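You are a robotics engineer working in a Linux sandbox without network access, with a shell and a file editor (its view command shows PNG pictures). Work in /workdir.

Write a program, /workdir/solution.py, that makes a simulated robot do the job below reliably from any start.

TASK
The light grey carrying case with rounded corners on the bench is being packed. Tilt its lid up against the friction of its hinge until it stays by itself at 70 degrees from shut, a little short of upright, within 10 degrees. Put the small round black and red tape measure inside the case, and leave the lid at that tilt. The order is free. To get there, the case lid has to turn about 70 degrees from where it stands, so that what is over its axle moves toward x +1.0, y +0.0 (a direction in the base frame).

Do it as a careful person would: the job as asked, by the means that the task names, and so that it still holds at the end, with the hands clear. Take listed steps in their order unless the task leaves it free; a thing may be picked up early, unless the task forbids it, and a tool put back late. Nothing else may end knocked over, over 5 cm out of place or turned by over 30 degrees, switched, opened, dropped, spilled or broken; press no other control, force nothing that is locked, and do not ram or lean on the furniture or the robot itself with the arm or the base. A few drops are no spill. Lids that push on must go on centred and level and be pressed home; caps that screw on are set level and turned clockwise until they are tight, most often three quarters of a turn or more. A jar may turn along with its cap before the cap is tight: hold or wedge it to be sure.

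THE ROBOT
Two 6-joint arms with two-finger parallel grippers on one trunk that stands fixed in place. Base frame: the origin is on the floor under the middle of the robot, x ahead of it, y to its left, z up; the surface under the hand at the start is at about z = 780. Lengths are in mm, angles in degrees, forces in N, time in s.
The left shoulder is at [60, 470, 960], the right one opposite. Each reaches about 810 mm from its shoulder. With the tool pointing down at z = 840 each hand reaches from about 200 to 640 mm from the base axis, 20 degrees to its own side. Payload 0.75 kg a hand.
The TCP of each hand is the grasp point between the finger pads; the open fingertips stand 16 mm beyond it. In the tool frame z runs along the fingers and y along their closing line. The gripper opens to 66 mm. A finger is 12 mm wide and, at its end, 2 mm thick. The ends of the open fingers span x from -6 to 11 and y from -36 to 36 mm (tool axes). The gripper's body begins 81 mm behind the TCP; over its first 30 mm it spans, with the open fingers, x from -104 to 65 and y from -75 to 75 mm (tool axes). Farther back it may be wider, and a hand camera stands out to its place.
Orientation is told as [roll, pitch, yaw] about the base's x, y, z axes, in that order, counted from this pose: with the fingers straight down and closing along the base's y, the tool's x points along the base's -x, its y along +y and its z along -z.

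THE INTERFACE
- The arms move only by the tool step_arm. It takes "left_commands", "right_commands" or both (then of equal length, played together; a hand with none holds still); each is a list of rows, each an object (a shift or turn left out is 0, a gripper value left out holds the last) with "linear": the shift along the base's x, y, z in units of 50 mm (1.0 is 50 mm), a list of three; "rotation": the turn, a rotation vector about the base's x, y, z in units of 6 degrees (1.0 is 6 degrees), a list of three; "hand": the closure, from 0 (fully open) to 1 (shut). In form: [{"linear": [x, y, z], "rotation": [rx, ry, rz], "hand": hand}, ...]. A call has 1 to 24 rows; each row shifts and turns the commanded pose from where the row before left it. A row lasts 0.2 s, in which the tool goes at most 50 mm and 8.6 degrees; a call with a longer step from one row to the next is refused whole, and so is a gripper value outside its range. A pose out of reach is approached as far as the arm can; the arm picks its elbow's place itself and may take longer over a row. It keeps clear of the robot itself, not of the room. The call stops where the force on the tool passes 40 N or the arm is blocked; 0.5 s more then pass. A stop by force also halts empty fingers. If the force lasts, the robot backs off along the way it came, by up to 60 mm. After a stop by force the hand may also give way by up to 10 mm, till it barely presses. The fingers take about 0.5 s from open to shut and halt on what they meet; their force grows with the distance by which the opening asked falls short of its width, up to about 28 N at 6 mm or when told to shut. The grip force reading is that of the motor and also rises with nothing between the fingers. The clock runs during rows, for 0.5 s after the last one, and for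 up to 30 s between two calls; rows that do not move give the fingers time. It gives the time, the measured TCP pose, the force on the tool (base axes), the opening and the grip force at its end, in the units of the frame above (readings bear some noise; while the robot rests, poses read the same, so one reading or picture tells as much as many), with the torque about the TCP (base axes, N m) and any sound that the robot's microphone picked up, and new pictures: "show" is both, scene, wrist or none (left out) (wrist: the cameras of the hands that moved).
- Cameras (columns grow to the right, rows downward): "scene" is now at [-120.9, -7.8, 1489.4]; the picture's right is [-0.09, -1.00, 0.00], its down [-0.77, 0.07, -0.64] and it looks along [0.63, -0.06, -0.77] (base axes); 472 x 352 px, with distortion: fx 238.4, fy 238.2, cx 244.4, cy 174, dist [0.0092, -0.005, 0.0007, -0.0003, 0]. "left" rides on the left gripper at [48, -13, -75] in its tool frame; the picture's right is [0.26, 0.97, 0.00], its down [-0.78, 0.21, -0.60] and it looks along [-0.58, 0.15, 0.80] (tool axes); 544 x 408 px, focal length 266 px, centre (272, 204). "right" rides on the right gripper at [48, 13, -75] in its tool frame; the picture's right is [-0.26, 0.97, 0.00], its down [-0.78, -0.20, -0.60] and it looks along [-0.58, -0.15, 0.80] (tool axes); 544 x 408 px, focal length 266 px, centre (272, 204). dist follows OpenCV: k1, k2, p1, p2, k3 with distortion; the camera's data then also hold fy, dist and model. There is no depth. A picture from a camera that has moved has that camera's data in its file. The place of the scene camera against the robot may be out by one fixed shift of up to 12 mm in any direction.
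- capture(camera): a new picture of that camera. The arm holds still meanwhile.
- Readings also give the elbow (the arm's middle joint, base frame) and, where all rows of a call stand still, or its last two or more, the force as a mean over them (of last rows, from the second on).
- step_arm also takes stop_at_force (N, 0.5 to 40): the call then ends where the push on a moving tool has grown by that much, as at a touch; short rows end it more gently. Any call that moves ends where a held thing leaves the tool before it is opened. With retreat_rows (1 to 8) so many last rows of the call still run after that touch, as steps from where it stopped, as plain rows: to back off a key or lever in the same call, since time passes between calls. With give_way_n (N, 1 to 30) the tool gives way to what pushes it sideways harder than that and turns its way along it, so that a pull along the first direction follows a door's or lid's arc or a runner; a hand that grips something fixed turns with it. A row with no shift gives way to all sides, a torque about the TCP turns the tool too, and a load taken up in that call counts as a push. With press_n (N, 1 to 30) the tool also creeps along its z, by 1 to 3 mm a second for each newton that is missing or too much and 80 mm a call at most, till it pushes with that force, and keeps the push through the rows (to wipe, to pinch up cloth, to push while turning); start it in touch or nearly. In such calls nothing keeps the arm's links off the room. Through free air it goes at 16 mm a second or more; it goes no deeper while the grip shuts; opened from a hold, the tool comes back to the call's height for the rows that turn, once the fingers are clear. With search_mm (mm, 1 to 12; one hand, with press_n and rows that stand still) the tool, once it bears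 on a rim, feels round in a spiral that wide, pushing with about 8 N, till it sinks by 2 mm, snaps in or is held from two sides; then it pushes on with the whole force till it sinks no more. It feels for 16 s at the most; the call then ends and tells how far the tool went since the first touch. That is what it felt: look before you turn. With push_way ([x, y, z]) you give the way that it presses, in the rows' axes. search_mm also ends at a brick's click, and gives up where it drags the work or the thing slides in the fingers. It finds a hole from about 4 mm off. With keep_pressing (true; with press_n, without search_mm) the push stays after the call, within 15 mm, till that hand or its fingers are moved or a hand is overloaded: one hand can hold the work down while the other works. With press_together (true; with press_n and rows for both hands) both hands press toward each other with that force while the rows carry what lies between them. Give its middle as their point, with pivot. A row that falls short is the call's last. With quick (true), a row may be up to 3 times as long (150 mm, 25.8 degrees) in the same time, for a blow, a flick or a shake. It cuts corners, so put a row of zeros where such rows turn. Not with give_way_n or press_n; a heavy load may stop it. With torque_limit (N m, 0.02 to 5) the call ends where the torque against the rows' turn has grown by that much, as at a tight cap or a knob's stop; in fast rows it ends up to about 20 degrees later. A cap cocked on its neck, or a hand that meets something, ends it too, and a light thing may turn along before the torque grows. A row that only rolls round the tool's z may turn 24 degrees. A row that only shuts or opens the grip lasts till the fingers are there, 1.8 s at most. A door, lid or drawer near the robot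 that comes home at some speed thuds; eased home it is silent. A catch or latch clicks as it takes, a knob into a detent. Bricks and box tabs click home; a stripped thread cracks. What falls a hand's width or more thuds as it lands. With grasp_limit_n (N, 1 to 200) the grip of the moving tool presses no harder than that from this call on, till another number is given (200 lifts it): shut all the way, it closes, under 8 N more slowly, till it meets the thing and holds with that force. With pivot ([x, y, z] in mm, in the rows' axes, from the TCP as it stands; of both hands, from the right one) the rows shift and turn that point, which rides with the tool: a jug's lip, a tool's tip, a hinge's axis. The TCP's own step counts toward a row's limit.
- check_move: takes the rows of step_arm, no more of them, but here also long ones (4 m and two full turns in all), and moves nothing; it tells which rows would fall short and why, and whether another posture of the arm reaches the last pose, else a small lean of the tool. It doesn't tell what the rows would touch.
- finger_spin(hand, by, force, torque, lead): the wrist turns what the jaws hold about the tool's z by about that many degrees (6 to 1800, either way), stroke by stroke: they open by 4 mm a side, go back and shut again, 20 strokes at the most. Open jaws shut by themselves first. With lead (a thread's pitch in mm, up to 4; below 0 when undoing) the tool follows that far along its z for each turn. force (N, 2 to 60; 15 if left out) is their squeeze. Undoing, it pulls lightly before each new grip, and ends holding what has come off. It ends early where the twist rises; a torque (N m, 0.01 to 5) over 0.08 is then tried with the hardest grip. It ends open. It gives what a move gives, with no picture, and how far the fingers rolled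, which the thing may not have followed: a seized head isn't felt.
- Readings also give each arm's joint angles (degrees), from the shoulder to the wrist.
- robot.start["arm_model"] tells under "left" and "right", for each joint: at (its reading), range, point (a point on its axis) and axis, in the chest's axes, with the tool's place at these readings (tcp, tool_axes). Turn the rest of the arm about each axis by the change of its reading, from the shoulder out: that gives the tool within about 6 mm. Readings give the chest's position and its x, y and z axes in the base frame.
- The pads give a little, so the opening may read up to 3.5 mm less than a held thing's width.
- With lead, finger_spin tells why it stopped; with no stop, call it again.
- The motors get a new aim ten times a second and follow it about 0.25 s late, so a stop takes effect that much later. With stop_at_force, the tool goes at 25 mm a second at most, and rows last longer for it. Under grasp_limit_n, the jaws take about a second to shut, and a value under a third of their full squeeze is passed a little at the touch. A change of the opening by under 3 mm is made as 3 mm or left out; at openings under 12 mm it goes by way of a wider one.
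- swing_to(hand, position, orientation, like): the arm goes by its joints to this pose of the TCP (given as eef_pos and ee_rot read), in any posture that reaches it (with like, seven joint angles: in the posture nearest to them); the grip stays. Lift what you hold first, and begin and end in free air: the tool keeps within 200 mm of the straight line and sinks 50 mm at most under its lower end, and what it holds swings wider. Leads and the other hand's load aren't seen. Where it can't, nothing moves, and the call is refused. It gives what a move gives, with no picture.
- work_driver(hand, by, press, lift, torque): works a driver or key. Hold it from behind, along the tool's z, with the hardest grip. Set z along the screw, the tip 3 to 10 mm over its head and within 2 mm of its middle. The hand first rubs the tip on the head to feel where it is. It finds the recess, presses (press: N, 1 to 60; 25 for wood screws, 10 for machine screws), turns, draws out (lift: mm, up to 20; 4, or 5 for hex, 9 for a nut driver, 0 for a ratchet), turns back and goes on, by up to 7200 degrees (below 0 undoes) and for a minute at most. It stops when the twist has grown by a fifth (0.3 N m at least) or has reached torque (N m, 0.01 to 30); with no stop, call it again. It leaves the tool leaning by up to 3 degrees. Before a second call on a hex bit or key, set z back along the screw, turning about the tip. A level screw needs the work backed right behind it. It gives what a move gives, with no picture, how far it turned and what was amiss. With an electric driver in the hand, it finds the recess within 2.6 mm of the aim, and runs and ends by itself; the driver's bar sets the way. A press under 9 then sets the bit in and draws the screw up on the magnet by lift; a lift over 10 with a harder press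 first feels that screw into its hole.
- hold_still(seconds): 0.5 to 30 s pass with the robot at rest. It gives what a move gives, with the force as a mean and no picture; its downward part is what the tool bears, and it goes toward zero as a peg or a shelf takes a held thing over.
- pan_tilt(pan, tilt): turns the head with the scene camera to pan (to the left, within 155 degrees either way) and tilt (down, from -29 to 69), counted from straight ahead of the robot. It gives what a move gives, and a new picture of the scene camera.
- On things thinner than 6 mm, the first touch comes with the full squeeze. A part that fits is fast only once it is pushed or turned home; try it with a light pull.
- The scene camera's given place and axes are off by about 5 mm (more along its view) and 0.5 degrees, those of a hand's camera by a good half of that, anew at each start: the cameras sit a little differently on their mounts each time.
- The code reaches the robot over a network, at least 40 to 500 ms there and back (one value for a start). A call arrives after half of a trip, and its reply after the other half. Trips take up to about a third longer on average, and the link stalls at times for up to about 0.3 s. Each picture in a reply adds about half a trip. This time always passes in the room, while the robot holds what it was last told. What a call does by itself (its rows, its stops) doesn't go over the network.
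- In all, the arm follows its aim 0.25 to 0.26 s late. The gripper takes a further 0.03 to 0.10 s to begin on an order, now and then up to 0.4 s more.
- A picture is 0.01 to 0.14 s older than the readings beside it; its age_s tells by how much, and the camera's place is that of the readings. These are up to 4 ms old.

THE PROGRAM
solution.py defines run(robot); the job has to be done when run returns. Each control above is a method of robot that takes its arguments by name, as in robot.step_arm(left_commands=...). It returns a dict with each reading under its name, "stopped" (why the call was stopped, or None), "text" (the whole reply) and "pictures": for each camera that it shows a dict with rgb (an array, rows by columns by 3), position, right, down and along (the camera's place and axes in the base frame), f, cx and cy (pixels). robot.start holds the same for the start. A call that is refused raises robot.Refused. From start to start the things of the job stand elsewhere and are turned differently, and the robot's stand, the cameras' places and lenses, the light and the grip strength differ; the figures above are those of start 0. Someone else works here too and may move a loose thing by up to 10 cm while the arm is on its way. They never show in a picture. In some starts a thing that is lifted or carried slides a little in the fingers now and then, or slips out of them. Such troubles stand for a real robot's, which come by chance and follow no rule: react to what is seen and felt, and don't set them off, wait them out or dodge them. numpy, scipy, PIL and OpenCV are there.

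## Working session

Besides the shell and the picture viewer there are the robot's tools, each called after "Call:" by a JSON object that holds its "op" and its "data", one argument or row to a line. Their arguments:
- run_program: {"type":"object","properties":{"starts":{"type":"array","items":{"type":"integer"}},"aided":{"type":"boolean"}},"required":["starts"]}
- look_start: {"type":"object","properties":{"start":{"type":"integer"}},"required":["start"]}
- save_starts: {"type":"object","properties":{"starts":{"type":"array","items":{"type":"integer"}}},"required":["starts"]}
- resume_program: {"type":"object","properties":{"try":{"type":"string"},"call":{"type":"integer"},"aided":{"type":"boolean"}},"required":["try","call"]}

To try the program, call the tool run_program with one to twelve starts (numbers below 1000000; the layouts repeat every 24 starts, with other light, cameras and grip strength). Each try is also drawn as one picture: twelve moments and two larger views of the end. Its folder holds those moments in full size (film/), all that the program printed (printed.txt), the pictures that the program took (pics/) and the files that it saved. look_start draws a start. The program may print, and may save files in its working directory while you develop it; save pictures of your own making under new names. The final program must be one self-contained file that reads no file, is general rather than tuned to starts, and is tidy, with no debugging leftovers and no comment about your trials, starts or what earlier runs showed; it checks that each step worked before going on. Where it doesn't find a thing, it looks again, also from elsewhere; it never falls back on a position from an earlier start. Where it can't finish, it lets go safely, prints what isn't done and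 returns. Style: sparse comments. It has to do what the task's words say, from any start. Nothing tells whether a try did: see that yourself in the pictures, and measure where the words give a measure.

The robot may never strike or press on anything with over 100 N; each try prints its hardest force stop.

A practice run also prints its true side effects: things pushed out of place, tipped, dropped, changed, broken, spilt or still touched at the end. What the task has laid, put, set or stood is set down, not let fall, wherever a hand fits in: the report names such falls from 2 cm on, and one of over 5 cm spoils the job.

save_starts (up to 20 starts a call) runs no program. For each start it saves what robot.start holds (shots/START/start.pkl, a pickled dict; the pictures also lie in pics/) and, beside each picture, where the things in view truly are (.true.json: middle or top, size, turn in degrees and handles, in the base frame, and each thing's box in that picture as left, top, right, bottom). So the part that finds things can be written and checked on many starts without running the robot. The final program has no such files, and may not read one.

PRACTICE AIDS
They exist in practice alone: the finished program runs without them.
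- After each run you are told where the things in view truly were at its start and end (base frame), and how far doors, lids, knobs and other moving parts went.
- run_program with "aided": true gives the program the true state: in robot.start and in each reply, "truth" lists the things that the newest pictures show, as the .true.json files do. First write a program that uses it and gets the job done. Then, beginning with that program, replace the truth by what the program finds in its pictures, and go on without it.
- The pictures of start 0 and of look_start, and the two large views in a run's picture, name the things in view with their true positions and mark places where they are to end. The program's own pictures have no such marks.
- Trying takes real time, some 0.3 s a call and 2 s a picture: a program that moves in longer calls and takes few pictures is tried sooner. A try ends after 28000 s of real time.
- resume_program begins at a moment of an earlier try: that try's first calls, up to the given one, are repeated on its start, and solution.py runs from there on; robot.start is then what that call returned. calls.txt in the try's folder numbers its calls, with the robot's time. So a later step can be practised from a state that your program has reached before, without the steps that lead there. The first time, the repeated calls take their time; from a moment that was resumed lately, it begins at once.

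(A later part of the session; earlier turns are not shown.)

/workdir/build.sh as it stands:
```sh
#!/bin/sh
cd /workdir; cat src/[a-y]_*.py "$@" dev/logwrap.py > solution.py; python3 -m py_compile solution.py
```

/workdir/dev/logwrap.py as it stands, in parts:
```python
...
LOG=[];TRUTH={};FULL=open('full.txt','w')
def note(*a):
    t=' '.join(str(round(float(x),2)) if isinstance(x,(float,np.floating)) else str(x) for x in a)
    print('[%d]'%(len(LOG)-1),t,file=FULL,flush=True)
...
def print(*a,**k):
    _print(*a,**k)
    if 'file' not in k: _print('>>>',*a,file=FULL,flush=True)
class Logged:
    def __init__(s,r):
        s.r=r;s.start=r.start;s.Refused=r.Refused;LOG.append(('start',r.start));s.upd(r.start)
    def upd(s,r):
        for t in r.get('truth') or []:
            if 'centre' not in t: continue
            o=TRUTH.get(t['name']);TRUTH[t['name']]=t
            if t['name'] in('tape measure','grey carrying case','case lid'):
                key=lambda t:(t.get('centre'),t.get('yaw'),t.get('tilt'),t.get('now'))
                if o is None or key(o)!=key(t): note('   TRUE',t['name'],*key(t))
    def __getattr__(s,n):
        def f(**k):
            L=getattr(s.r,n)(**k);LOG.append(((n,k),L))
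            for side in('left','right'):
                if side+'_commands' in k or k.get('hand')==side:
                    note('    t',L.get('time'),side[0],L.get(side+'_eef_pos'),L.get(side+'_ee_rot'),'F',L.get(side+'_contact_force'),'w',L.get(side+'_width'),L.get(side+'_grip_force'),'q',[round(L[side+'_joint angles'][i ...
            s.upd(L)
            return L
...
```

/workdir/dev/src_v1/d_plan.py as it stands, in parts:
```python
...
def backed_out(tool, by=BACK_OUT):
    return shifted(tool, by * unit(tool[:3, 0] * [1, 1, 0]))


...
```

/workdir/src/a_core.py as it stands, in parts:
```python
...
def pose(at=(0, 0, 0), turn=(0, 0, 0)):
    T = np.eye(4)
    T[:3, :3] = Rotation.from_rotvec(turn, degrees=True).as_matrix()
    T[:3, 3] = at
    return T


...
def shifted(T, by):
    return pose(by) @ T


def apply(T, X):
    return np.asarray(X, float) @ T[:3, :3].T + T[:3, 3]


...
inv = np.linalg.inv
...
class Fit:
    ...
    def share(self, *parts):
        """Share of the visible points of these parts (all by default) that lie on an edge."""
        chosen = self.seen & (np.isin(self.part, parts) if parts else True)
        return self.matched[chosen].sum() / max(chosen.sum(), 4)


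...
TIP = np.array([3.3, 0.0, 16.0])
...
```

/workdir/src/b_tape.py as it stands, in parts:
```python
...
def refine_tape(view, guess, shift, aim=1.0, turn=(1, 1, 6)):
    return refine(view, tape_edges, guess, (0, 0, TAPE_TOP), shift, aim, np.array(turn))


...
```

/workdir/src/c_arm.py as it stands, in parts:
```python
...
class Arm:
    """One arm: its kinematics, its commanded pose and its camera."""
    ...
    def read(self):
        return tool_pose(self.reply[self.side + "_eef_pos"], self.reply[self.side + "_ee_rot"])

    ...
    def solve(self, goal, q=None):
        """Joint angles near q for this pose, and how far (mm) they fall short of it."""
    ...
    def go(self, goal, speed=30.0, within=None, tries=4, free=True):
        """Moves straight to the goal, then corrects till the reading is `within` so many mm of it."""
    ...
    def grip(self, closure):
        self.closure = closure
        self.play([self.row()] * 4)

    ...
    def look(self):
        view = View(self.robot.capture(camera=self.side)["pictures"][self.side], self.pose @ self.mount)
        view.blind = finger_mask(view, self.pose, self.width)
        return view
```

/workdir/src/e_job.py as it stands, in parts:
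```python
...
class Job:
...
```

View /workdir/runs/013_start4/film.png

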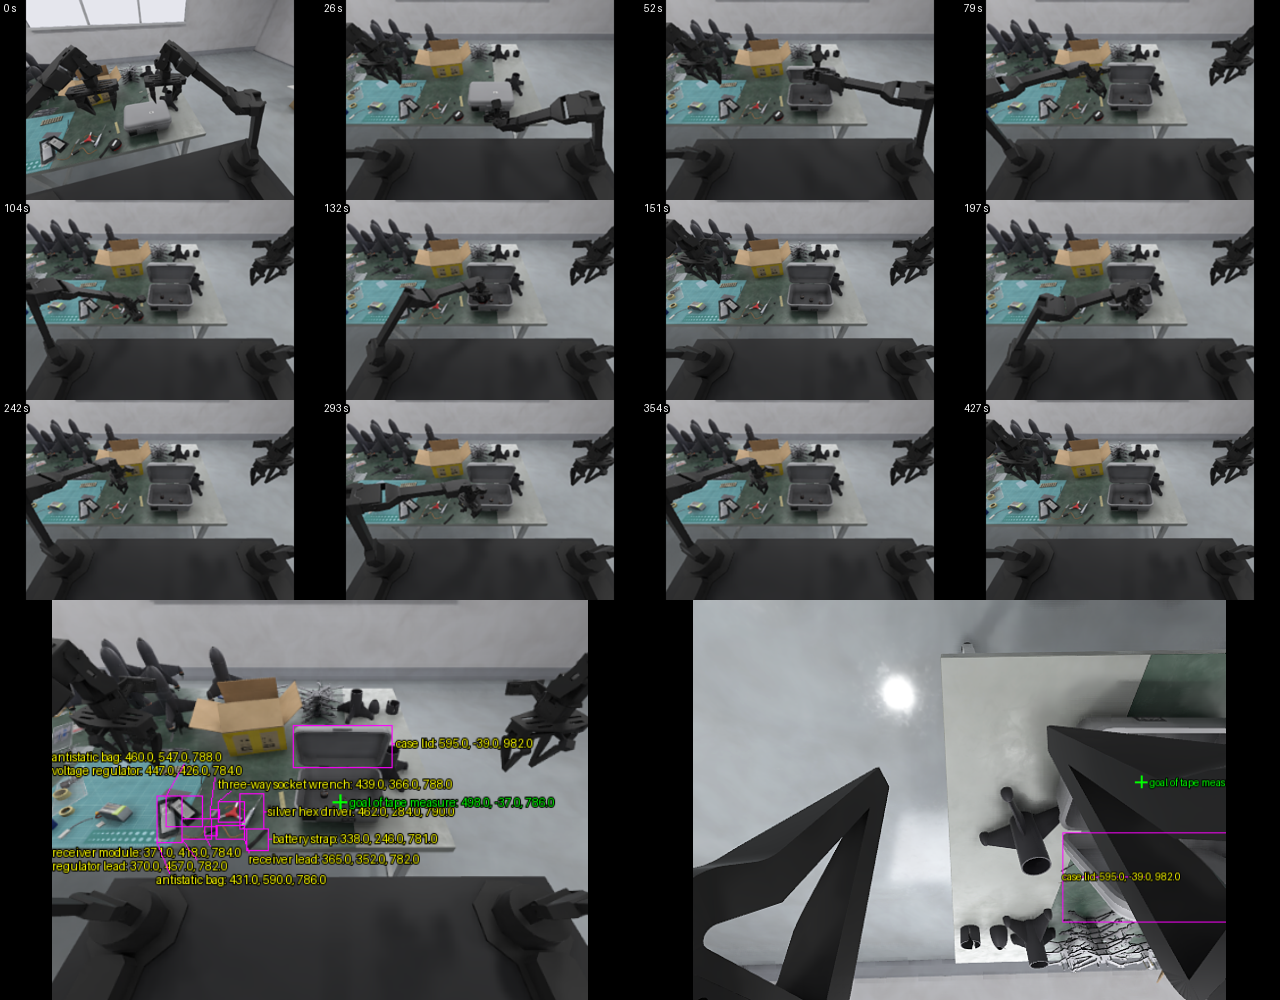

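```bash
cd /workdir; for r in runs/011_* runs/012_start{3,8} runs/013_*; do echo "== $r"; awk '/ tape \[/{last=$0} /w 6[0-5]\.[0-9] [12][0-9]\./ && !g{g=1; print "PRE", last; print $0} / down /{d=NR; print last} d&&NR>=d-2&&NR<d+9{print}' $r/full.txt | cut -c1-140; done
```

```text
== runs/011_start0
PRE [47] tape [341.5 148.5 781.3] tip [-13.2   0.3   9.5] [-0.2  0.1 -1.8] 1.0
[48]     t 123.6 l [331.0, 142.6, 806.9] [0.7, -8.9, 25.2] F [-6.9, 5.4, 3.8] w 65.1 27.3 q [54, 28, 103, -12, 50, 87]  
[59] tape [471.1 -24.  834.1] tip [-12.9   0.4   9.4] [-0.1 -0.1 -1.8] 0.97
[62] down [0.3 1.9 0.7]
[63]     t 154.1 l [459.0, -19.1, 815.8] [-4.1, -16.3, -0.2] F [6.7, -9.9, 1.1] w 65.9 0.1 q [54, 60, 40, -12, 68, 56]  
[63]    TRUE tape measure [472.0, -22.0, 801.0] 180.0 0 None
[64] tape [474.5 -20.1 786.9] tip [-14.2   0.3  12.7] [-5.2 -8.  -2. ] 0.97
[65]     t 156.8 l [451.5, -22.2, 823.2] [-4.3, -16.8, -0.1] F [21.8, -29.8, -4.8] w 65.9 0.1 q [55, 59, 41, -12, 67, 58]  
[65]    TRUE case lid [596.0, -89.0, 982.0] None None 70.6
[65]    TRUE tape measure [472.0, -25.0, 801.0] -179.0 0 None
[66] tape [474.5 -22.1 786.8] tip [-21.4  -0.1  20.3] [-5.2 -8.3 -3.4] 0.74
[67]     t 159.7 l [446.7, -23.6, 864.9] [-4.4, -19.9, -0.1] F [18.8, -25.7, -3.1] w 65.9 0.0 q [56, 54, 44, -15, 68, 59]  
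== runs/011_start1
PRE [47] tape [393.1 176.8 781.4] tip [-13.6   0.2   8.9] [-0.  -0.3 -0.9] 0.89
[48]     t 121.2 l [381.5, 180.4, 806.4] [-1.7, -8.8, -12.5] F [-10.7, 8.3, 2.6] w 65.4 25.7 q [43, 25, 107, -5, 39, 34]  
[59] tape [517.4  12.7 836.8] tip [-14.    0.3   9.5] [-0.4 -0.1 -1.2] 0.8
[61] down [-0.5 -1.   0. ]
[62]     t 148.3 l [507.2, 13.1, 816.4] [-8.4, -13.0, -2.1] F [7.1, -7.7, 3.6] w 66.0 0.0 q [46, 61, 38, -3, 66, 44]  
[62]    TRUE case lid [647.0, -39.0, 982.0] None None 70.3
[62]    TRUE tape measure [524.0, 15.0, 802.0] -180.0 2 None
[63]    TRUE tape measure [524.0, 15.0, 802.0] -180.0 1 None
[63] tape [521.9   9.5 789.2] tip [-14.5   0.3  11.2] [-5.3 -4.7 -2.2] 0.83
[64]     t 150.7 l [498.7, 15.0, 815.2] [-8.0, -12.7, -2.3] F [24.3, -24.9, -4.2] w 66.0 0.0 q [47, 59, 42, -4, 64, 45]  
[64]    TRUE tape measure [516.0, 16.0, 802.0] -180.0 0 None
[65]    TRUE tape measure [516.0, 16.0, 801.0] -180.0 0 None
== runs/012_start3
PRE [53] tape [460.7 -24.8 891.4] tip [-16.2   2.6  10.5] [ 0.2 -0.5 -8.1] 0.77
[55]     t 131.3 l [451.8, -24.8, 862.1] [-7.9, -14.2, 0.2] F [3.2, -5.4, 4.6] w 61.4 28.7 q [54, 56, 40, -7, 70, 54]  
[57] tape [470.  -25.4 830.7] tip [-18.2   3.6  10.8] [ -0.2  -0.8 -11.3] 0.75
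[60] down [-0.2  0.2 -0.1]
[61]     t 140.0 l [453.2, -22.7, 815.0] [-6.9, -11.2, -0.9] F [7.6, -10.9, 0.9] w 66.0 0.1 q [53, 61, 38, -5, 69, 52]  
[61]    TRUE case lid [599.0, -89.0, 982.0] None None 71.8
[61]    TRUE tape measure [471.0, -26.0, 801.0] -170.0 0 None
[62] tape [471.1 -25.2 784.9] tip [-18.    3.3  13.6] [ -5.8  -3.4 -11.5] 0.72
[63]     t 142.0 l [444.9, -20.2, 811.7] [-6.2, -11.0, -1.0] F [22.3, -29.3, -4.0] w 66.0 0.1 q [53, 59, 42, -5, 68, 53]  
[63]    TRUE tape measure [471.0, -26.0, 801.0] -171.0 0 None
[64] tape [477.7 -25.1 782.5] tip [-30.6  14.7  10.8] [ -6.1  -5.6 -22.9] 0.63
>>> Trying again: the tape measure is not where it was
== runs/012_start8
PRE [46] tape [377.8 138.3 778.8] tip [-14.   -0.2  10.1] [ 0.5 -0.   0.1] 0.79
[47]     t 120.1 l [372.0, 148.0, 805.5] [1.3, -6.3, -66.4] F [-7.5, 7.2, 1.7] w 64.9 24.5 q [46, 28, 101, 1, 44, -22]  
[58] tape [472.4 -33.3 836.6] tip [-14.2   0.1  10.2] [ 0.6  0.3 -0.3] 0.79
[60] down [-0.3 -0.7 -0. ]
[61]     t 147.3 l [459.0, -29.4, 814.5] [-4.5, -16.6, -0.6] F [6.9, -10.5, 0.9] w 66.0 0.0 q [55, 63, 34, -11, 70, 56]  
[61]    TRUE tape measure [474.0, -32.0, 801.0] 180.0 0 None
[62] tape [475.6 -30.5 784.2] tip [-15.1  -0.2  14.2] [-5.8 -8.4 -0.2] 0.87
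[63]     t 149.5 l [450.3, -29.8, 814.8] [-4.9, -16.6, -1.0] F [21.8, -30.9, -4.2] w 66.0 0.0 q [55, 60, 39, -11, 67, 57]  
[64] tape [476.2 -30.3 783.9] tip [-24.3  -1.2  14.9] [-6.4 -8.1 -0. ] 0.83
[65]     t 152.1 l [446.8, -31.2, 858.8] [-4.7, -19.4, -0.7] F [10.6, -15.4, -5.0] w 66.0 0.0 q [56, 56, 40, -14, 70, 58]  
[66]     t 154.2 l [436.3, -33.0, 938.3] [-3.9, -25.0, -0.5] F [-2.3, 4.8, -8.5] w 66.0 0.1 q [59, 51, 36, -20, 77, 60]  
[68]     t 155.6 l [436.4, -33.2, 941.6] [-4.2, -24.9, -0.3] F [3.4, -7.7, 2.0] w 66.0 0.1 q [59, 51, 36, -19, 77, 60]  
== runs/013_start11
PRE [48] tape [434.2 164.  782.5] tip [-13.3  -0.6  10.7] [-0.3 -0.2  1.5] 0.88
[49]     t 105.0 l [438.0, 176.6, 810.9] [-1.1, -10.8, -89.5] F [-11.5, 10.4, 3.0] w 65.4 21.6 q [34, 33, 92, 12, 50, -63]  
[60] tape [525.4  22.1 836.5] tip [-13.   -0.5  10.7] [ 0.3 -0.7  1.5] 0.84
[63] down [ 0.4 -1.8  1.4]
[64]     t 132.1 l [510.8, 27.7, 817.3] [-9.3, -10.6, -0.7] F [-21.1, 19.7, 1.3] w 66.0 0.1 q [45, 59, 41, -1, 66, 43]  
[64]    TRUE tape measure [523.0, 22.0, 803.0] -6.0 2 None
[65]     t 134.0 l [503.7, 27.8, 815.9] [-9.4, -11.1, -0.6] F [24.3, -24.3, -4.6] w 66.0 0.2 q [45, 57, 46, -1, 63, 44]  
[65]    TRUE tape measure [523.0, 22.0, 801.0] -7.0 0 None
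[66]     t 136.2 l [496.7, 30.9, 859.5] [-8.4, -12.9, -0.2] F [7.7, -6.5, -6.8] w 66.0 0.0 q [46, 51, 48, -4, 66, 46]  
[67]     t 138.5 l [489.9, 28.3, 954.6] [-9.8, -19.1, 0.3] F [2.0, -0.2, -7.6] w 66.0 0.0 q [48, 43, 47, -8, 70, 48]  
[68]     t 140.4 l [446.0, 157.6, 937.7] [-9.5, -17.9, 1.3] F [13.9, -13.1, -0.2] w 66.0 0.0 q [41, 18, 92, -6, 50, 44]  
[69]     t 143.7 l [304.7, 401.2, 1164.6] [-3.6, -1.5, -15.2] F [0.8, -1.0, -8.6] w 66.0 0.1 q [13, -18, 88, 4, 108, -1]  
== runs/013_start14
[57] tape [462.1  22.6 830.6] tip [-13.8  -0.3   8.2] [-0.4 -0.3  0.2] 0.94
[59] down [ 1.1 -1.   1.2]
[60]     t 118.3 l [452.3, 18.7, 812.8] [-0.9, -9.9, -1.9] F [-18.7, 22.5, 1.4] w 66.0 0.0 q [51, 56, 48, -7, 70, 51]  
[60]    TRUE tape measure [467.0, 24.0, 801.0] -1.0 0 None
[61]     t 120.0 l [443.2, 16.1, 811.1] [-1.0, -9.8, -1.8] F [21.1, -26.4, -4.4] w 66.0 0.0 q [52, 55, 50, -7, 68, 52]  
[62]     t 122.0 l [438.6, 17.1, 855.0] [-0.7, -12.5, -1.9] F [18.6, -25.2, -3.1] w 66.0 0.0 q [53, 49, 52, -10, 70, 54]  
[63]     t 124.2 l [429.8, 19.6, 949.5] [-0.7, -18.9, -1.7] F [-0.7, 0.7, -9.2] w 66.0 0.1 q [56, 41, 51, -15, 76, 56]  
[64]     t 126.0 l [379.7, 145.5, 934.8] [-0.6, -17.0, -2.0] F [11.7, -15.8, -0.4] w 66.0 0.0 q [51, 15, 97, -15, 58, 55]  
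[65]     t 129.2 l [295.0, 402.2, 1156.1] [-0.1, -3.0, -15.8] F [1.1, -1.8, -8.0] w 66.0 0.0 q [16, -21, 92, 0, 105, 0]  
[66] survey [499. -41. 778.] -1.04 71.0 0.52 0.84
== runs/013_start15
PRE [48] tape [388.7 141.9 780.8] tip [-12.4  -0.6   8.6] [-0.1 -0.3  3.8] 0.96
[49]     t 101.7 l [378.4, 135.3, 806.0] [-0.5, -9.0, 28.1] F [-10.4, 10.7, 2.7] w 65.0 27.8 q [50, 32, 94, -11, 52, 85]  
[60] tape [471.3 -23.3 829.4] tip [-12.   -0.9   8.3] [-0.4 -0.7  3.9] 0.89
[63] down [1.2 0.6 1.8]
[64]     t 127.2 l [463.9, -21.8, 814.9] [-6.5, -13.6, -0.9] F [8.2, -10.7, 0.6] w 66.1 0.1 q [53, 62, 36, -7, 69, 53]  
[64]    TRUE tape measure [478.0, -20.0, 804.0] -8.0 4 None
[65]     t 129.1 l [455.7, -21.0, 813.0] [-6.4, -13.5, -0.9] F [23.1, -30.1, -5.0] w 66.1 0.1 q [53, 60, 41, -7, 66, 54]  
[65]    TRUE tape measure [476.0, -18.0, 801.0] -10.0 0 None
[66]     t 131.1 l [450.8, -21.6, 855.7] [-6.9, -16.1, -0.7] F [20.3, -29.0, -2.8] w 66.1 0.0 q [54, 54, 44, -9, 67, 55]  
[67]     t 133.4 l [439.7, -21.6, 950.2] [-6.3, -22.3, -0.1] F [0.3, 3.5, -8.1] w 66.1 0.1 q [57, 47, 41, -15, 75, 57]  
[68]     t 135.2 l [390.9, 104.3, 937.1] [-7.9, -21.1, 0.5] F [10.7, -16.7, 0.8] w 66.1 0.1 q [53, 17, 94, -15, 51, 59]  
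[69]     t 138.7 l [297.2, 401.2, 1155.1] [0.1, -2.2, -13.4] F [1.3, -2.7, -8.6] w 66.1 0.1 q [16, -20, 92, 0, 106, 3]  
== runs/013_start2
PRE [48] tape [397.3 152.4 793.6] tip [-13.1   0.2   9. ] [-0.   0.2 -1.3] 0.75
[50]     t 101.1 l [386.6, 113.6, 920.5] [-5.5, -19.9, 4.7] F [-8.5, 14.7, -3.0] w 64.8 29.3 q [53, 19, 94, -17, 53, 66]  
[56] tape [475.6 -20.8 835.3] tip [-13.9   0.6   9.8] [ 0.6  2.  -2.1] 0.95
[59] down [ 0.3 -1.3  1.6]
[60]     t 115.1 l [462.3, -18.0, 813.5] [-6.0, -12.1, 2.7] F [-7.0, 9.4, 3.3] w 66.0 0.0 q [52, 62, 35, -7, 71, 56]  
[60]    TRUE tape measure [472.0, -31.0, 801.0] -173.0 0 None
[61]     t 116.9 l [454.1, -18.0, 811.2] [-5.9, -11.9, 2.7] F [21.6, -29.5, -4.9] w 66.0 0.0 q [53, 61, 38, -7, 69, 57]  
[62]     t 118.9 l [450.4, -17.2, 854.7] [-6.0, -14.9, 3.0] F [19.9, -27.6, -2.4] w 66.0 0.1 q [54, 55, 42, -10, 70, 59]  
[63]     t 121.1 l [440.0, -16.9, 947.2] [-6.6, -21.1, 4.2] F [1.4, -1.0, -7.8] w 66.0 0.0 q [57, 47, 40, -15, 77, 61]  
[64]     t 122.9 l [389.8, 112.8, 928.4] [-5.6, -19.7, 4.8] F [10.7, -13.9, -0.8] w 66.0 0.1 q [53, 19, 93, -17, 54, 65]  
[65]     t 126.3 l [299.3, 392.2, 1159.0] [-2.9, 0.9, -14.1] F [1.8, -2.2, -7.1] w 66.0 0.0 q [16, -17, 89, 3, 109, 3]  
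[66] survey [495.8 -84.9 778.8] 0.33 72.0 0.58 0.79
== runs/013_start4
PRE [47] tape [367.6 189.8 776.9] tip [-13.4   0.2   8.8] [ 0.  -0.  -1.7] 0.8
[48]     t 111.9 l [357.2, 195.7, 803.5] [3.1, -5.2, -58.7] F [-8.2, 9.0, 4.4] w 65.3 18.7 q [44, 23, 112, -3, 39, -13]  
[59] tape [465.6  18.9 827.1] tip [-12.9   0.2   8.4] [-0.3 -0.7 -1.7] 0.88
[61] down [-0.7 -0.2  1.1]
[62]     t 137.8 l [459.5, 19.6, 811.6] [-1.2, -9.9, -8.0] F [-16.8, 18.2, 4.5] w 65.9 0.0 q [50, 56, 48, -6, 68, 44]  
[62]    TRUE tape measure [468.0, 16.0, 803.0] -180.0 3 None
[63]     t 139.8 l [454.1, 20.2, 810.8] [-1.3, -10.1, -8.4] F [21.8, -23.7, -3.4] w 65.9 0.0 q [51, 55, 50, -6, 67, 44]  
[63]    TRUE case lid [595.0, -39.0, 982.0] None None 69.7
[63]    TRUE tape measure [463.0, 16.0, 803.0] 180.0 3 None
[64]     t 142.1 l [448.7, 20.0, 848.6] [-0.6, -12.5, -7.4] F [19.5, -23.0, -6.9] w 65.9 0.2 q [52, 50, 52, -9, 69, 47]  
[64]    TRUE tape measure [457.0, 16.0, 840.0] 180.0 3 None
[65]     t 144.5 l [439.8, 19.9, 949.1] [-0.7, -19.2, -5.9] F [1.7, -1.7, -10.5] w 65.9 0.0 q [54, 41, 51, -14, 75, 50]  
== runs/013_start6
PRE [50] tape [395.9  98.6 904.3] tip [-13.4  -0.1   9.6] [ 0.1 -1.6  0.2] 0.75
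[51]     t 129.1 l [440.6, -27.9, 912.0] [-6.5, -18.0, -4.8] F [-18.3, 27.4, -5.5] w 65.1 29.8 q [56, 51, 40, -10, 73, 51]  
[55] tape [465.7 -31.  835.1] tip [-13.2  -0.1   9.4] [ 0.3 -2.2 -0.3] 0.8
[57] down [ 0.3 -0.8  2. ]
[58]     t 143.3 l [454.8, -28.5, 817.2] [-7.9, -12.0, -4.4] F [-4.4, 5.3, 5.2] w 65.9 0.5 q [53, 61, 37, -4, 68, 48]  
[58]    TRUE tape measure [471.0, -29.0, 802.0] -1.0 2 None
[59]     t 145.5 l [446.8, -29.4, 816.2] [-8.2, -12.0, -4.4] F [22.9, -29.3, -4.1] w 65.9 0.2 q [53, 59, 41, -4, 66, 49]  
[59]    TRUE tape measure [468.0, -29.0, 801.0] -2.0 0 None
[60]     t 147.9 l [441.3, -27.9, 857.3] [-7.5, -14.2, -4.2] F [18.4, -23.7, -4.5] w 65.9 0.1 q [54, 54, 43, -6, 68, 51]  
[61]     t 150.5 l [431.9, -28.0, 954.8] [-7.3, -20.7, -4.1] F [3.5, -3.7, -7.4] w 65.9 0.1 q [57, 46, 41, -12, 75, 53]  
[62]     t 152.7 l [381.3, 102.0, 933.1] [-7.7, -19.3, -2.7] F [11.1, -14.2, -3.1] w 65.9 0.0 q [53, 17, 94, -12, 51, 55]  
[63]     t 156.5 l [301.4, 401.8, 1157.4] [-2.2, -2.8, -18.9] F [2.2, -2.5, -8.2] w 65.9 0.1 q [14, -19, 91, 2, 106, -4]  
```

```bash
cd /workdir; python3 - <<'E'
import json
for n in (0,4,6,11):
    for t in json.load(open(f'shots/{n}/pics/000_scene.true.json'))['things']:
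        if t['name'] in('tape measure',): print(n,t)
E
sed -n 1,12p runs/013_start4/calls.txt | cut -c1-200
```

```text
0 {'name': 'tape measure', 'centre': [337.0, 144.0, 795.0], 'size': [68.0, 66.0, 31.0], 'yaw': -155.0, 'tilt': 0, 'foot_top_z': [780.0, 811.0], 'box': [176, 189, 199, 211]}
4 {'name': 'tape measure', 'centre': [359.0, 186.0, 796.0], 'size': [68.0, 66.0, 31.0], 'yaw': 129.0, 'tilt': 1, 'foot_top_z': [780.0, 812.0], 'box': [145, 243, 169, 267]}
6 {'name': 'tape measure', 'centre': [421.0, 126.0, 796.0], 'size': [68.0, 66.0, 31.0], 'yaw': -76.0, 'tilt': 1, 'foot_top_z': [780.0, 813.0], 'box': [161, 179, 181, 197]}
11 {'name': 'tape measure', 'centre': [436.0, 166.0, 795.0], 'size': [68.0, 66.0, 31.0], 'yaw': -92.0, 'tilt': 0, 'foot_top_z': [780.0, 811.0], 'box': [166, 191, 184, 207]}
1 2.9 s step_arm
2 6.0 s step_arm
3 7.6 s pan_tilt
4 21.0 s step_arm
5 21.4 s capture
6 23.9 s step_arm
7 24.2 s capture
8 26.3 s step_arm
9 27.5 s step_arm
10 27.9 s capture
11 29.8 s step_arm
12 30.2 s capture
```

```bash
cd /workdir; grep -n "" runs/012_start3/full.txt | sed -n '/spot/,/Trying/p' | cut -c1-150 | head -60; grep -h "tip" runs/013_start2/full.txt | cut -c1-120;  grep -h "TRUE tape\| w 6" runs/013_start2/full.txt | sed -n 18,60p | cut -c1-130
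```

```text
57:[33] spot (np.float64(345.44490896877954), np.float64(132.35921936058), 780.0) [341.9 131.2 778.1]
58:[34]     t 102.5 l [319.5, 124.5, 901.8] [0.3, -7.9, 33.9] F [-7.7, 14.7, -1.0] w 66.0 0.0 q [57, 20, 94, -9, 67, 94]  
59:[35] tape [342.  135.3 778. ] tip [-27.5   2.8 107.1] [ 0.7 -0.8  0.4] 0.82
60:[36]     t 104.6 l [313.7, 122.7, 840.7] [1.2, -7.3, 33.7] F [2.6, -2.0, 5.9] w 66.0 0.1 q [57, 26, 98, -9, 58, 96]  
61:[37]     t 105.6 l [314.2, 119.4, 838.2] [-0.1, -7.1, 33.5] F [7.2, -12.5, -2.8] w 66.0 0.1 q [57, 26, 98, -8, 56, 96]  
62:[38]     t 106.6 l [315.8, 117.4, 841.5] [-0.3, -7.2, 33.5] F [-2.3, 3.8, -7.1] w 66.0 0.0 q [57, 26, 98, -8, 57, 96]  
63:[39] tape [343.2 136.4 778.4] tip [-35.4  -1.   46.2] [ 0.1 -0.2 -0.2] 0.84
64:[40]     t 108.8 l [315.4, 118.8, 805.6] [-0.3, -7.1, 33.3] F [1.3, -3.2, 5.9] w 66.0 0.1 q [57, 29, 99, -9, 51, 96]  
65:[41] tape [344.3 136.9 778.4] tip [-35.6   0.1  10.3] [-0.1  0.   0.9] 0.84
66:[42]     t 110.7 l [327.1, 126.9, 805.4] [-0.1, -7.1, 32.6] F [-1.0, 0.0, 1.1] w 66.0 0.0 q [55, 29, 100, -9, 51, 94]  
67:[43] tape [344.3 136.7 778.7] tip [-21.2   1.8  10. ] [-0.  -0.1 -2.1] 0.82
68:[44]     t 112.5 l [335.5, 131.7, 804.6] [0.2, -7.0, 34.7] F [-8.7, 8.2, 3.9] w 66.0 0.1 q [54, 30, 99, -9, 52, 94]  
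69:[44]    TRUE tape measure [346.0, 137.0, 795.0] -144.0 0 None
70:[45] tape [345.8 138.9 778.6] tip [-14.    0.8   9.6] [ 0.3  0.2 -3.2] 0.79
71:[46]     t 114.3 l [336.0, 132.0, 804.5] [0.2, -7.0, 34.8] F [-6.7, 5.4, 4.9] w 65.1 31.2 q [54, 30, 99, -9, 52, 94]  
72:[46]    TRUE tape measure [347.0, 137.0, 795.0] -144.0 0 None
73:[47]     t 116.0 l [334.9, 133.7, 821.3] [1.0, -6.9, 34.9] F [0.3, -1.2, -11.3] w 65.1 31.0 q [54, 28, 98, -8, 55, 94]  
74:[47]    TRUE tape measure [346.0, 139.0, 812.0] -144.0 1 None
75:[48] tape [343.5 140.7 796.6] tip [-12.6   0.1   8.1] [-0.4 -0.5 -2.2] 0.71
76:[49]     t 120.0 l [335.7, 133.1, 928.2] [1.0, -7.0, 34.8] F [0.6, -0.6, -10.5] w 62.5 33.0 q [54, 19, 90, -7, 72, 91]  
77:[49]    TRUE tape measure [350.0, 141.0, 917.0] -138.0 1 None
78:[50]     t 122.2 l [378.9, 102.8, 927.8] [-6.3, -19.0, 0.2] F [7.6, -11.1, -3.4] w 62.5 32.6 q [54, 18, 94, -14, 53, 60]  
79:[50]    TRUE tape measure [397.0, 100.0, 921.0] -173.0 13 None
80:[51] tape [398.7  99.5 904.6] tip [-16.    2.4  10.3] [ 0.1 -0.7 -7.9] 0.72
81:[51] case [496.4 -89.1 780.2] [-0.9  1.  -0.8] 0.57 223
82:[52]     t 125.6 l [441.2, -20.9, 915.2] [-7.0, -17.7, -0.2] F [-17.5, 25.9, -6.1] w 62.5 32.2 q [55, 49, 42, -11, 73, 56]  
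83:[52]    TRUE tape measure [459.0, -24.0, 908.0] -173.0 12 None
84:[53] tape [460.7 -24.8 891.4] tip [-16.2   2.6  10.5] [ 0.2 -0.5 -8.1] 0.77
85:[53] case [496.3 -89.3 779.5] [-1.   1.1 -0.8] 0.83 177
86:[53] place [-27.  63.   6.] [ -6. -12.   0.] 591.23
87:[54]     t 129.1 l [447.6, -20.7, 919.4] [-7.4, -17.8, 0.3] F [-19.5, 26.8, -6.8] w 62.5 32.1 q [55, 50, 39, -10, 74, 55]  
88:[54]    TRUE tape measure [465.0, -24.0, 912.0] -173.0 12 None
89:[55]     t 131.3 l [451.8, -24.8, 862.1] [-7.9, -14.2, 0.2] F [3.2, -5.4, 4.6] w 61.4 28.7 q [54, 56, 40, -7, 70, 54]  
90:[55]    TRUE tape measure [470.0, -28.0, 853.0] -170.0 9 None
91:[56]     t 132.3 l [450.1, -21.8, 856.0] [-6.9, -13.8, -0.5] F [-13.3, 17.8, -2.0] w 61.4 28.7 q [54, 56, 40, -7, 70, 54]  
92:[56]    TRUE tape measure [469.0, -25.0, 847.0] -170.0 8 None
93:[57] tape [470.  -25.4 830.7] tip [-18.2   3.6  10.8] [ -0.2  -0.8 -11.3] 0.75
94:[57] case [497.5 -88.8 779.7] [-1.   1.1 -0.8] 0.73 309
95:[58]     t 135.2 l [451.3, -20.5, 823.9] [-6.5, -11.6, -0.6] F [-18.4, 24.1, 0.1] w 61.4 28.7 q [53, 59, 39, -5, 69, 53]  
96:[58]    TRUE tape measure [469.0, -24.0, 814.0] -170.0 7 None
97:[59]     t 136.2 l [453.1, -24.8, 831.6] [-7.5, -11.7, -0.8] F [-21.3, 26.7, -1.7] w 61.4 29.6 q [53, 60, 37, -5, 70, 52]  
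98:[59]    TRUE tape measure [471.0, -28.0, 822.0] -171.0 7 None
99:[60]     t 138.0 l [453.4, -22.6, 815.2] [-6.9, -11.3, -0.9] F [-6.4, 7.5, 6.1] w 61.4 29.2 q [53, 61, 38, -5, 69, 52]  
100:[60]    TRUE tape measure [471.0, -26.0, 805.0] -171.0 7 None
101:[60] down [-0.2  0.2 -0.1]
102:[61]     t 140.0 l [453.2, -22.7, 815.0] [-6.9, -11.2, -0.9] F [7.6, -10.9, 0.9] w 66.0 0.1 q [53, 61, 38, -5, 69, 52]  
103:[61]    TRUE case lid [599.0, -89.0, 982.0] None None 71.8
104:[61]    TRUE tape measure [471.0, -26.0, 801.0] -170.0 0 None
105:[62] tape [471.1 -25.2 784.9] tip [-18.    3.3  13.6] [ -5.8  -3.4 -11.5] 0.72
106:[63]     t 142.0 l [444.9, -20.2, 811.7] [-6.2, -11.0, -1.0] F [22.3, -29.3, -4.0] w 66.0 0.1 q [53, 59, 42, -5, 68, 53]  
107:[63]    TRUE tape measure [471.0, -26.0, 801.0] -171.0 0 None
108:[64] tape [477.7 -25.1 782.5] tip [-30.6  14.7  10.8] [ -6.1  -5.6 -22.9] 0.63
109:>>> Trying again: the tape measure is not where it was
[35] tape [395.9 152.6 779. ] tip [-26.6  -2.2 109.4] [-0.7 -0.   0.5] 0.87
[37] tape [395.9 152.9 778.8] tip [-34.   -1.   44.6] [-0.1  0.  -0.5] 0.87
[39] tape [396.2 153.3 779. ] tip [-33.4  -0.8   9.7] [0.4 0.  0.4] 0.85
[43] tape [395.8 153.1 778.9] tip [-21.1   0.8  10.7] [ 0.2 -0.  -0.3] 0.93
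[45] tape [397.9 151.  779.1] tip [-13.2   0.2   8.9] [ 0.   0.2 -1.6] 0.81
[48] tape [397.3 152.4 793.6] tip [-13.1   0.2   9. ] [-0.   0.2 -1.3] 0.75
[51] tape [403.  107.2 902.2] tip [-13.7   0.6   9.6] [ 0.3  1.7 -2.1] 0.84
[53] tape [467.2 -19.1 886.7] tip [-13.9   0.7   9.7] [ 0.5  1.9 -2.2] 0.9
[56] tape [475.6 -20.8 835.3] tip [-13.9   0.6   9.8] [ 0.6  2.  -2.1] 0.95
[41]     t 88.3 l [388.2, 170.7, 805.7] [-3.6, -5.8, -59.2] F [11.1, -10.0, -5.2] w 66.0 0.1 q [40, 29, 100, 7, 47, -24]  
[42]     t 89.3 l [389.0, 170.1, 807.8] [-3.6, -5.6, -59.1] F [-2.8, 2.0, -8.1] w 66.0 0.0 q [40, 29, 100, 7, 47, -24]  
[44]     t 91.4 l [393.8, 160.7, 806.0] [-3.5, -5.7, -59.2] F [-10.6, 11.0, 1.9] w 66.0 0.0 q [41, 30, 98, 7, 48, -23]  
[44]    TRUE tape measure [396.0, 141.0, 795.0] 117.0 0 None
[46]     t 93.3 l [393.9, 159.9, 805.9] [-3.6, -5.6, -58.6] F [-9.2, 9.1, 2.3] w 65.1 30.3 q [41, 31, 97, 7, 48, -23]  
[46]    TRUE tape measure [396.0, 141.0, 796.0] 118.0 0 None
[47]     t 94.9 l [393.2, 161.5, 820.8] [-3.7, -5.0, -58.7] F [-1.1, 0.0, -10.6] w 65.1 30.7 q [40, 29, 97, 7, 51, -22]  
[47]    TRUE tape measure [396.0, 143.0, 811.0] 118.0 1 None
[49]     t 98.0 l [393.6, 160.9, 926.6] [-3.7, -5.0, -59.2] F [0.8, -0.7, -10.0] w 65.1 30.6 q [41, 20, 89, 6, 68, -21]  
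[49]    TRUE tape measure [397.0, 144.0, 916.0] 118.0 1 None
[50]     t 101.1 l [386.6, 113.6, 920.5] [-5.5, -19.9, 4.7] F [-8.5, 14.7, -3.0] w 64.8 29.3 q [53, 19, 94, -17, 53, 66]  
[50]    TRUE tape measure [396.0, 99.0, 919.0] -178.0 19 None
[52]     t 104.1 l [449.0, -14.8, 905.2] [-5.2, -18.1, 3.3] F [-18.0, 26.4, -4.7] w 64.8 29.7 q [55, 52, 39, -13, 75, 59]  
[52]    TRUE tape measure [457.0, -28.0, 903.0] -178.0 17 None
[54]     t 106.8 l [452.1, -16.4, 913.2] [-5.9, -18.7, 3.4] F [-1.6, 1.0, -10.5] w 64.8 29.6 q [55, 52, 38, -13, 76, 59]  
[54]    TRUE tape measure [460.0, -29.0, 912.0] -178.0 18 None
[55]     t 109.2 l [458.4, -16.2, 855.4] [-6.0, -15.1, 3.2] F [-16.0, 21.7, -1.5] w 64.8 29.2 q [54, 57, 39, -10, 72, 58]  
[55]    TRUE tape measure [466.0, -29.0, 852.0] -179.0 15 None
[56]    TRUE tape measure [466.0, -29.0, 851.0] -179.0 15 None
[57]     t 111.1 l [458.2, -13.9, 821.6] [-5.2, -12.4, 2.9] F [-16.3, 21.9, 1.5] w 62.0 32.0 q [53, 60, 38, -8, 71, 57]  
[57]    TRUE tape measure [469.0, -27.0, 816.0] -172.0 12 None
[58]     t 112.1 l [461.0, -17.2, 823.9] [-5.8, -12.8, 3.0] F [-9.8, 11.7, 1.0] w 62.0 32.5 q [53, 61, 36, -8, 71, 57]  
[58]    TRUE tape measure [472.0, -30.0, 819.0] -172.0 13 None
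[59]     t 113.7 l [461.6, -17.9, 813.8] [-5.8, -12.2, 2.6] F [-6.8, 8.1, 3.5] w 62.0 32.6 q [53, 62, 35, -7, 71, 56]  
[59]    TRUE tape measure [472.0, -31.0, 808.0] -172.0 12 None
[60]     t 115.1 l [462.3, -18.0, 813.5] [-6.0, -12.1, 2.7] F [-7.0, 9.4, 3.3] w 66.0 0.0 q [52, 62, 35, -7, 71, 56]  
[60]    TRUE tape measure [472.0, -31.0, 801.0] -173.0 0 None
[61]     t 116.9 l [454.1, -18.0, 811.2] [-5.9, -11.9, 2.7] F [21.6, -29.5, -4.9] w 66.0 0.0 q [53, 61, 38, -7, 69, 57]  
[62]     t 118.9 l [450.4, -17.2, 854.7] [-6.0, -14.9, 3.0] F [19.9, -27.6, -2.4] w 66.0 0.1 q [54, 55, 42, -10, 70, 59]  
[63]     t 121.1 l [440.0, -16.9, 947.2] [-6.6, -21.1, 4.2] F [1.4, -1.0, -7.8] w 66.0 0.0 q [57, 47, 40, -15, 77, 61]  
[64]     t 122.9 l [389.8, 112.8, 928.4] [-5.6, -19.7, 4.8] F [10.7, -13.9, -0.8] w 66.0 0.1 q [53, 19, 93, -17, 54, 65]  
[65]     t 126.3 l [299.3, 392.2, 1159.0] [-2.9, 0.9, -14.1] F [1.8, -2.2, -7.1] w 66.0 0.0 q [16, -17, 89, 3, 109, 3]  
[67]     t 137.6 l [376.5, 103.1, 985.2] [-3.5, -4.9, -47.2] F [-10.6, 12.9, -3.4] w 66.0 0.0 q [48, 22, 74, 4, 79, 0]  
[69]     t 143.5 l [297.2, 392.4, 1162.0] [-3.1, 0.7, -14.0] F [1.8, -2.9, -7.5] w 66.0 0.0 q [16, -17, 88, 3, 110, 3]  
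```

```bash
cd /workdir; python3 - <<'E'
s=open('dev/logwrap.py').read()
s=s.replace("""        s.r=r;s.start=r.start;s.Refused=r.Refused;LOG.append(('start',r.start));s.upd(r.start)
""","""        s.old=pickle.load(open(REPLAY[0],'rb'))[:REPLAY[1]+1] if 'REPLAY' in globals() else []
        s.r=r;s.start=s.old[0][1] if s.old else r.start;s.Refused=r.Refused;LOG.append(('start',s.start));s.upd(s.start)
""")
s=s.replace("""            L=getattr(s.r,n)(**k);LOG.append(((n,k),L))
""","""            if len(LOG)<len(s.old):
                (n0,k0),L=s.old[len(LOG)]
                if n0!=n or repr(k0)!=repr(k): note('DIVERGED',n0,n)
            else: L=getattr(s.r,n)(**k)
            LOG.append(((n,k),L))
""")
open('dev/logwrap.py','w').write(s)
E
cat > dev/x1.py <<'E'
REPLAY=('/workdir/runs/013_start4/log.pkl',61)
def let_go(self):
    arm=self.left
    tape=arm.pose@self.held
    self.held=None
    arm.grip(0)
    start=arm.pose
    for back,down in((5,5),(10,7),(10,-8)):
        arm.go(shifted(backed_out(start,back),(0,0,-down)),3,free=False)
        note('rel',arm.pose[:3,3]-start[:3,3])
        t,f=refine_tape(arm.look(),tape,4,0.7,(5,5,6))
        note('t',apply(inv(t)@arm.pose,TIP),f.share())
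    raise SystemExit
Job.let_go=let_go
E
./build.sh dev/x1.py
```

```text
(no output)
```

Call:
{"op": "resume_program", "data": {
  "try": "013_start4",
  "call": 61,
  "aided": true
}}

```text
start 4: the program ran to its end; ended at 176 s after 7 calls; force stops 0; side effects: tape measure is still touched; picture: runs/014_start4/film.png
truly, at the start (base frame, mm): case lid middle [492.0, -40.0, 894.0], turned to -0.0 degrees (shut 0.0, open 105.0); tape measure middle [359.0, 186.0, 796.0], turned 129.0 degrees; battery strap middle [338.0, 246.0, 781.0], its own corners [[381.0, 227.0, 781.0], [307.0, 279.0, 781.0], [296.0, 267.0, 779.0], [371.0, 215.0, 780.0]], 100% lying open; grey carrying case middle [483.0, -40.0, 824.0], turned 0.0 degrees
truly, at the end (base frame, mm): case lid middle [594.0, -39.0, 981.0], turned to 69.2 degrees (shut 0.0, open 105.0); tape measure middle [460.0, 16.0, 805.0], turned 180.0 degrees; grey carrying case top [498.0, -37.0, 786.0], turned -1.0 degrees; grey carrying case middle [488.0, -36.0, 824.0], turned -1.0 degrees; brushless motor middle [498.0, -47.0, 803.0], turned 55.0 degrees; brushless motor middle [529.0, 23.0, 803.0], turned 95.0 degrees; brushless motor middle [466.0, -116.0, 803.0], turned 15.0 degrees; short ruler middle [504.0, 184.0, 781.0], turned -166.0 degrees; battery strap middle [338.0, 246.0, 781.0], its own corners [[381.0, 227.0, 781.0], [307.0, 279.0, 781.0], [296.0, 267.0, 779.0], [371.0, 215.0, 781.0]], 100% lying open; silver hex driver middle [462.0, 284.0, 790.0], turned -14.0 degrees; fuselage shell middle [655.0, -242.0, 848.0], turned -152.0 degrees; three-way socket wrench middle [439.0, 366.0, 788.0], turned 112.0 degrees; receiver lead middle [365.0, 352.0, 782.0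]; receiver module middle [371.0, 418.0, 784.0], turned 120.0 degrees; regulator lead middle [370.0, 457.0, 782.0]
truly, parts that move: case lid turns from 0 (shut) to 105 (open) degrees: -0 at the start, -0 to 69.8 on the way, 69.2 at the end
```

```bash
cd /workdir; grep -c DIVERGED runs/014_start4/full.txt; tail -n 24 runs/014_start4/full.txt | cut -c1-150; ls runs/014_start4/pics
```

```text
0
[59] tape [465.6  18.9 827.1] tip [-12.9   0.2   8.4] [-0.3 -0.7 -1.7] 0.88
[60]     t 134.3 l [458.7, 21.5, 823.9] [-1.0, -10.6, -7.5] F [-11.4, 13.1, 1.8] w 65.3 18.7 q [50, 54, 49, -7, 69, 45]  
[60]    TRUE tape measure [467.0, 18.0, 817.0] 180.0 5 None
[61]     t 136.2 l [458.8, 20.4, 811.7] [-0.9, -10.0, -8.0] F [-17.7, 19.9, 4.6] w 65.3 19.4 q [50, 56, 48, -6, 68, 44]  
[61]    TRUE tape measure [467.0, 17.0, 804.0] 179.0 5 None
[61] down [-0.7 -0.2  1.1]
[62]     t 167.8 l [461.2, 18.7, 811.6] [-1.3, -10.2, -7.9] F [-9.1, 10.5, 3.9] w 65.9 0.7 q [50, 56, 47, -6, 68, 44]  
[62]    TRUE case lid [594.0, -39.0, 981.0] None None 69.3
[62]    TRUE tape measure [470.0, 15.0, 803.0] -180.0 2 None
[63]     t 169.9 l [460.4, 18.9, 811.3] [-1.5, -10.5, -8.1] F [21.9, -23.7, -2.3] w 65.9 0.0 q [50, 56, 48, -6, 67, 44]  
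[63]    TRUE case lid [594.0, -39.0, 981.0] None None 69.2
[63]    TRUE tape measure [469.0, 15.0, 803.0] -180.0 3 None
[63] rel [-0.8  0.3 -0.3]
[64] t [-13.7   0.2  10.3] 0.87
[65]     t 172.5 l [455.8, 17.9, 811.5] [-1.7, -10.9, -8.3] F [10.4, -9.9, -3.7] w 65.9 0.2 q [51, 54, 50, -7, 66, 44]  
[65]    TRUE tape measure [464.0, 14.0, 803.0] 180.0 3 None
[65] rel [-5.4 -0.6 -0.1]
[66]    TRUE tape measure [463.0, 13.0, 803.0] 180.0 3 None
[66] t [-13.7   0.2  10.3] 0.91
[67]     t 175.2 l [451.4, 20.2, 812.7] [-0.8, -9.9, -8.3] F [5.3, -5.8, -10.8] w 65.9 0.1 q [51, 54, 50, -6, 68, 45]  
[67]    TRUE tape measure [460.0, 16.0, 804.0] 180.0 2 None
[67] rel [-9.9  1.6  1. ]
[68]    TRUE tape measure [460.0, 16.0, 805.0] 180.0 2 None
[68] t [-13.8   0.2  10.4] 0.93
084_left.json
084_left.png
086_left.json
086_left.png
088_left.json
088_left.png
```

```bash
cd /workdir; ls runs/014_start4/film | tail -4; cat > dev/t29.py <<'E'
exec(open('/workdir/dev/off.py').read())
import sys
run=sys.argv[1];a,b=int(sys.argv[2]),int(sys.argv[3]);side=sys.argv[4] if len(sys.argv)>4 else 'left'
L=pickle.load(open(f'/workdir/runs/{run}/log.pkl','rb'))
class R: start=L[0][1]
arm=Arm(R,side);np.set_printoptions(precision=2)
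for k,(tag,r) in enumerate(L[1:],1):
    if tag[0]=='step_arm' and side+'_commands' in tag[1]:
        q0=arm.solve(arm.read)[0]
        for row in tag[1][side+'_commands']:
            at=arm.command[:3,3]+50*np.array(row['linear']);arm.command=pose(turn=6*np.array(row['rotation']))@arm.command;arm.command[:3,3]=at
        arm.reply=r
        q=arm.solve(arm.read)[0];c=arm.solve(arm.command)[0]
        if a<=k<=b: print(k,'moved',q-q0,'trail',q-c,'pos',arm.read[:3,3]-arm.command[:3,3],'F',r[side+'_contact_force'])
E
python3 dev/t29.py 014_start4 50 70
```

```text
08_110s.png
09_118s.png
10_132s.png
11_176s.png
51 moved [  0.06 -10.2   -7.84  -0.73  18.27   1.38] trail [-0.62  1.46  0.7   1.24  0.73 -1.17] pos [ -4.77   5.64 -14.61] F [1.3, -1.1, -11.7]
52 moved [  5.24   3.65  -3.31 -10.56  -8.09  60.55] trail [-0.4  -1.31  1.75  0.61 -0.34 -0.61] pos [-4.23  6.91  0.44] F [-8.0, 9.8, 1.2]
54 moved [  3.97  30.34 -48.54   1.28  19.15   0.52] trail [-0.39 -1.54  3.26  0.34 -1.69 -0.08] pos [-1.35  6.   -2.39] F [-16.1, 22.4, -5.6]
56 moved [ 0.18  0.13 -0.74  0.11  0.82 -0.08] trail [-0.4  -1.61  3.98  0.34 -2.18 -0.09] pos [-1.76  6.67 -5.58] F [-15.0, 21.2, -3.9]
57 moved [-1.23  5.69 -0.5   3.4  -2.87 -1.6 ] trail [ 0.08 -1.87  4.    0.18 -1.69  0.44] pos [-6.2   5.14 -2.55] F [-14.8, 17.0, 0.2]
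58 moved [-0.24  0.36 -0.31 -0.02 -0.01 -0.71] trail [ 0.12 -1.73  3.93  0.03 -1.59  0.5 ] pos [-6.36  5.31 -3.59] F [-15.1, 19.8, -0.2]
60 moved [-0.96  3.43 -1.07  2.06 -1.39 -1.62] trail [-0.   -2.08  4.41  0.23 -1.99  0.25] pos [-5.94  5.59 -2.04] F [-11.4, 13.1, 1.8]
61 moved [-0.08  1.59 -0.8   0.43 -0.36 -0.63] trail [ 0.12 -2.53  4.76 -0.07 -2.14  0.01] pos [-6.    5.14  1.13] F [-17.7, 19.9, 4.6]
62 moved [-0.13  0.46 -0.85  0.18 -0.03 -0.14] trail [-0.01 -2.07  3.9   0.11 -2.17 -0.13] pos [-3.6   3.44  1.03] F [-9.1, 10.5, 3.9]
63 moved [ 0.06 -0.56  1.21 -0.08 -1.01 -0.05] trail [-0.56  0.52  2.66  0.47 -1.36 -0.51] pos [ -2.37   9.59 -20.04] F [21.9, -23.7, -2.3]
65 moved [ 0.45 -1.08  2.13 -0.24 -1.45  0.44] trail [-0.49  0.21  2.87  0.33 -1.68 -0.53] pos [ -2.18   8.92 -17.74] F [10.4, -9.9, -3.7]
67 moved [ 0.2  -0.12 -0.13  0.05  1.62  0.17] trail [-0.25  1.24  3.73  0.22 -2.09 -0.27] pos [ -6.76  10.91 -33.19] F [5.3, -5.8, -10.8]
```

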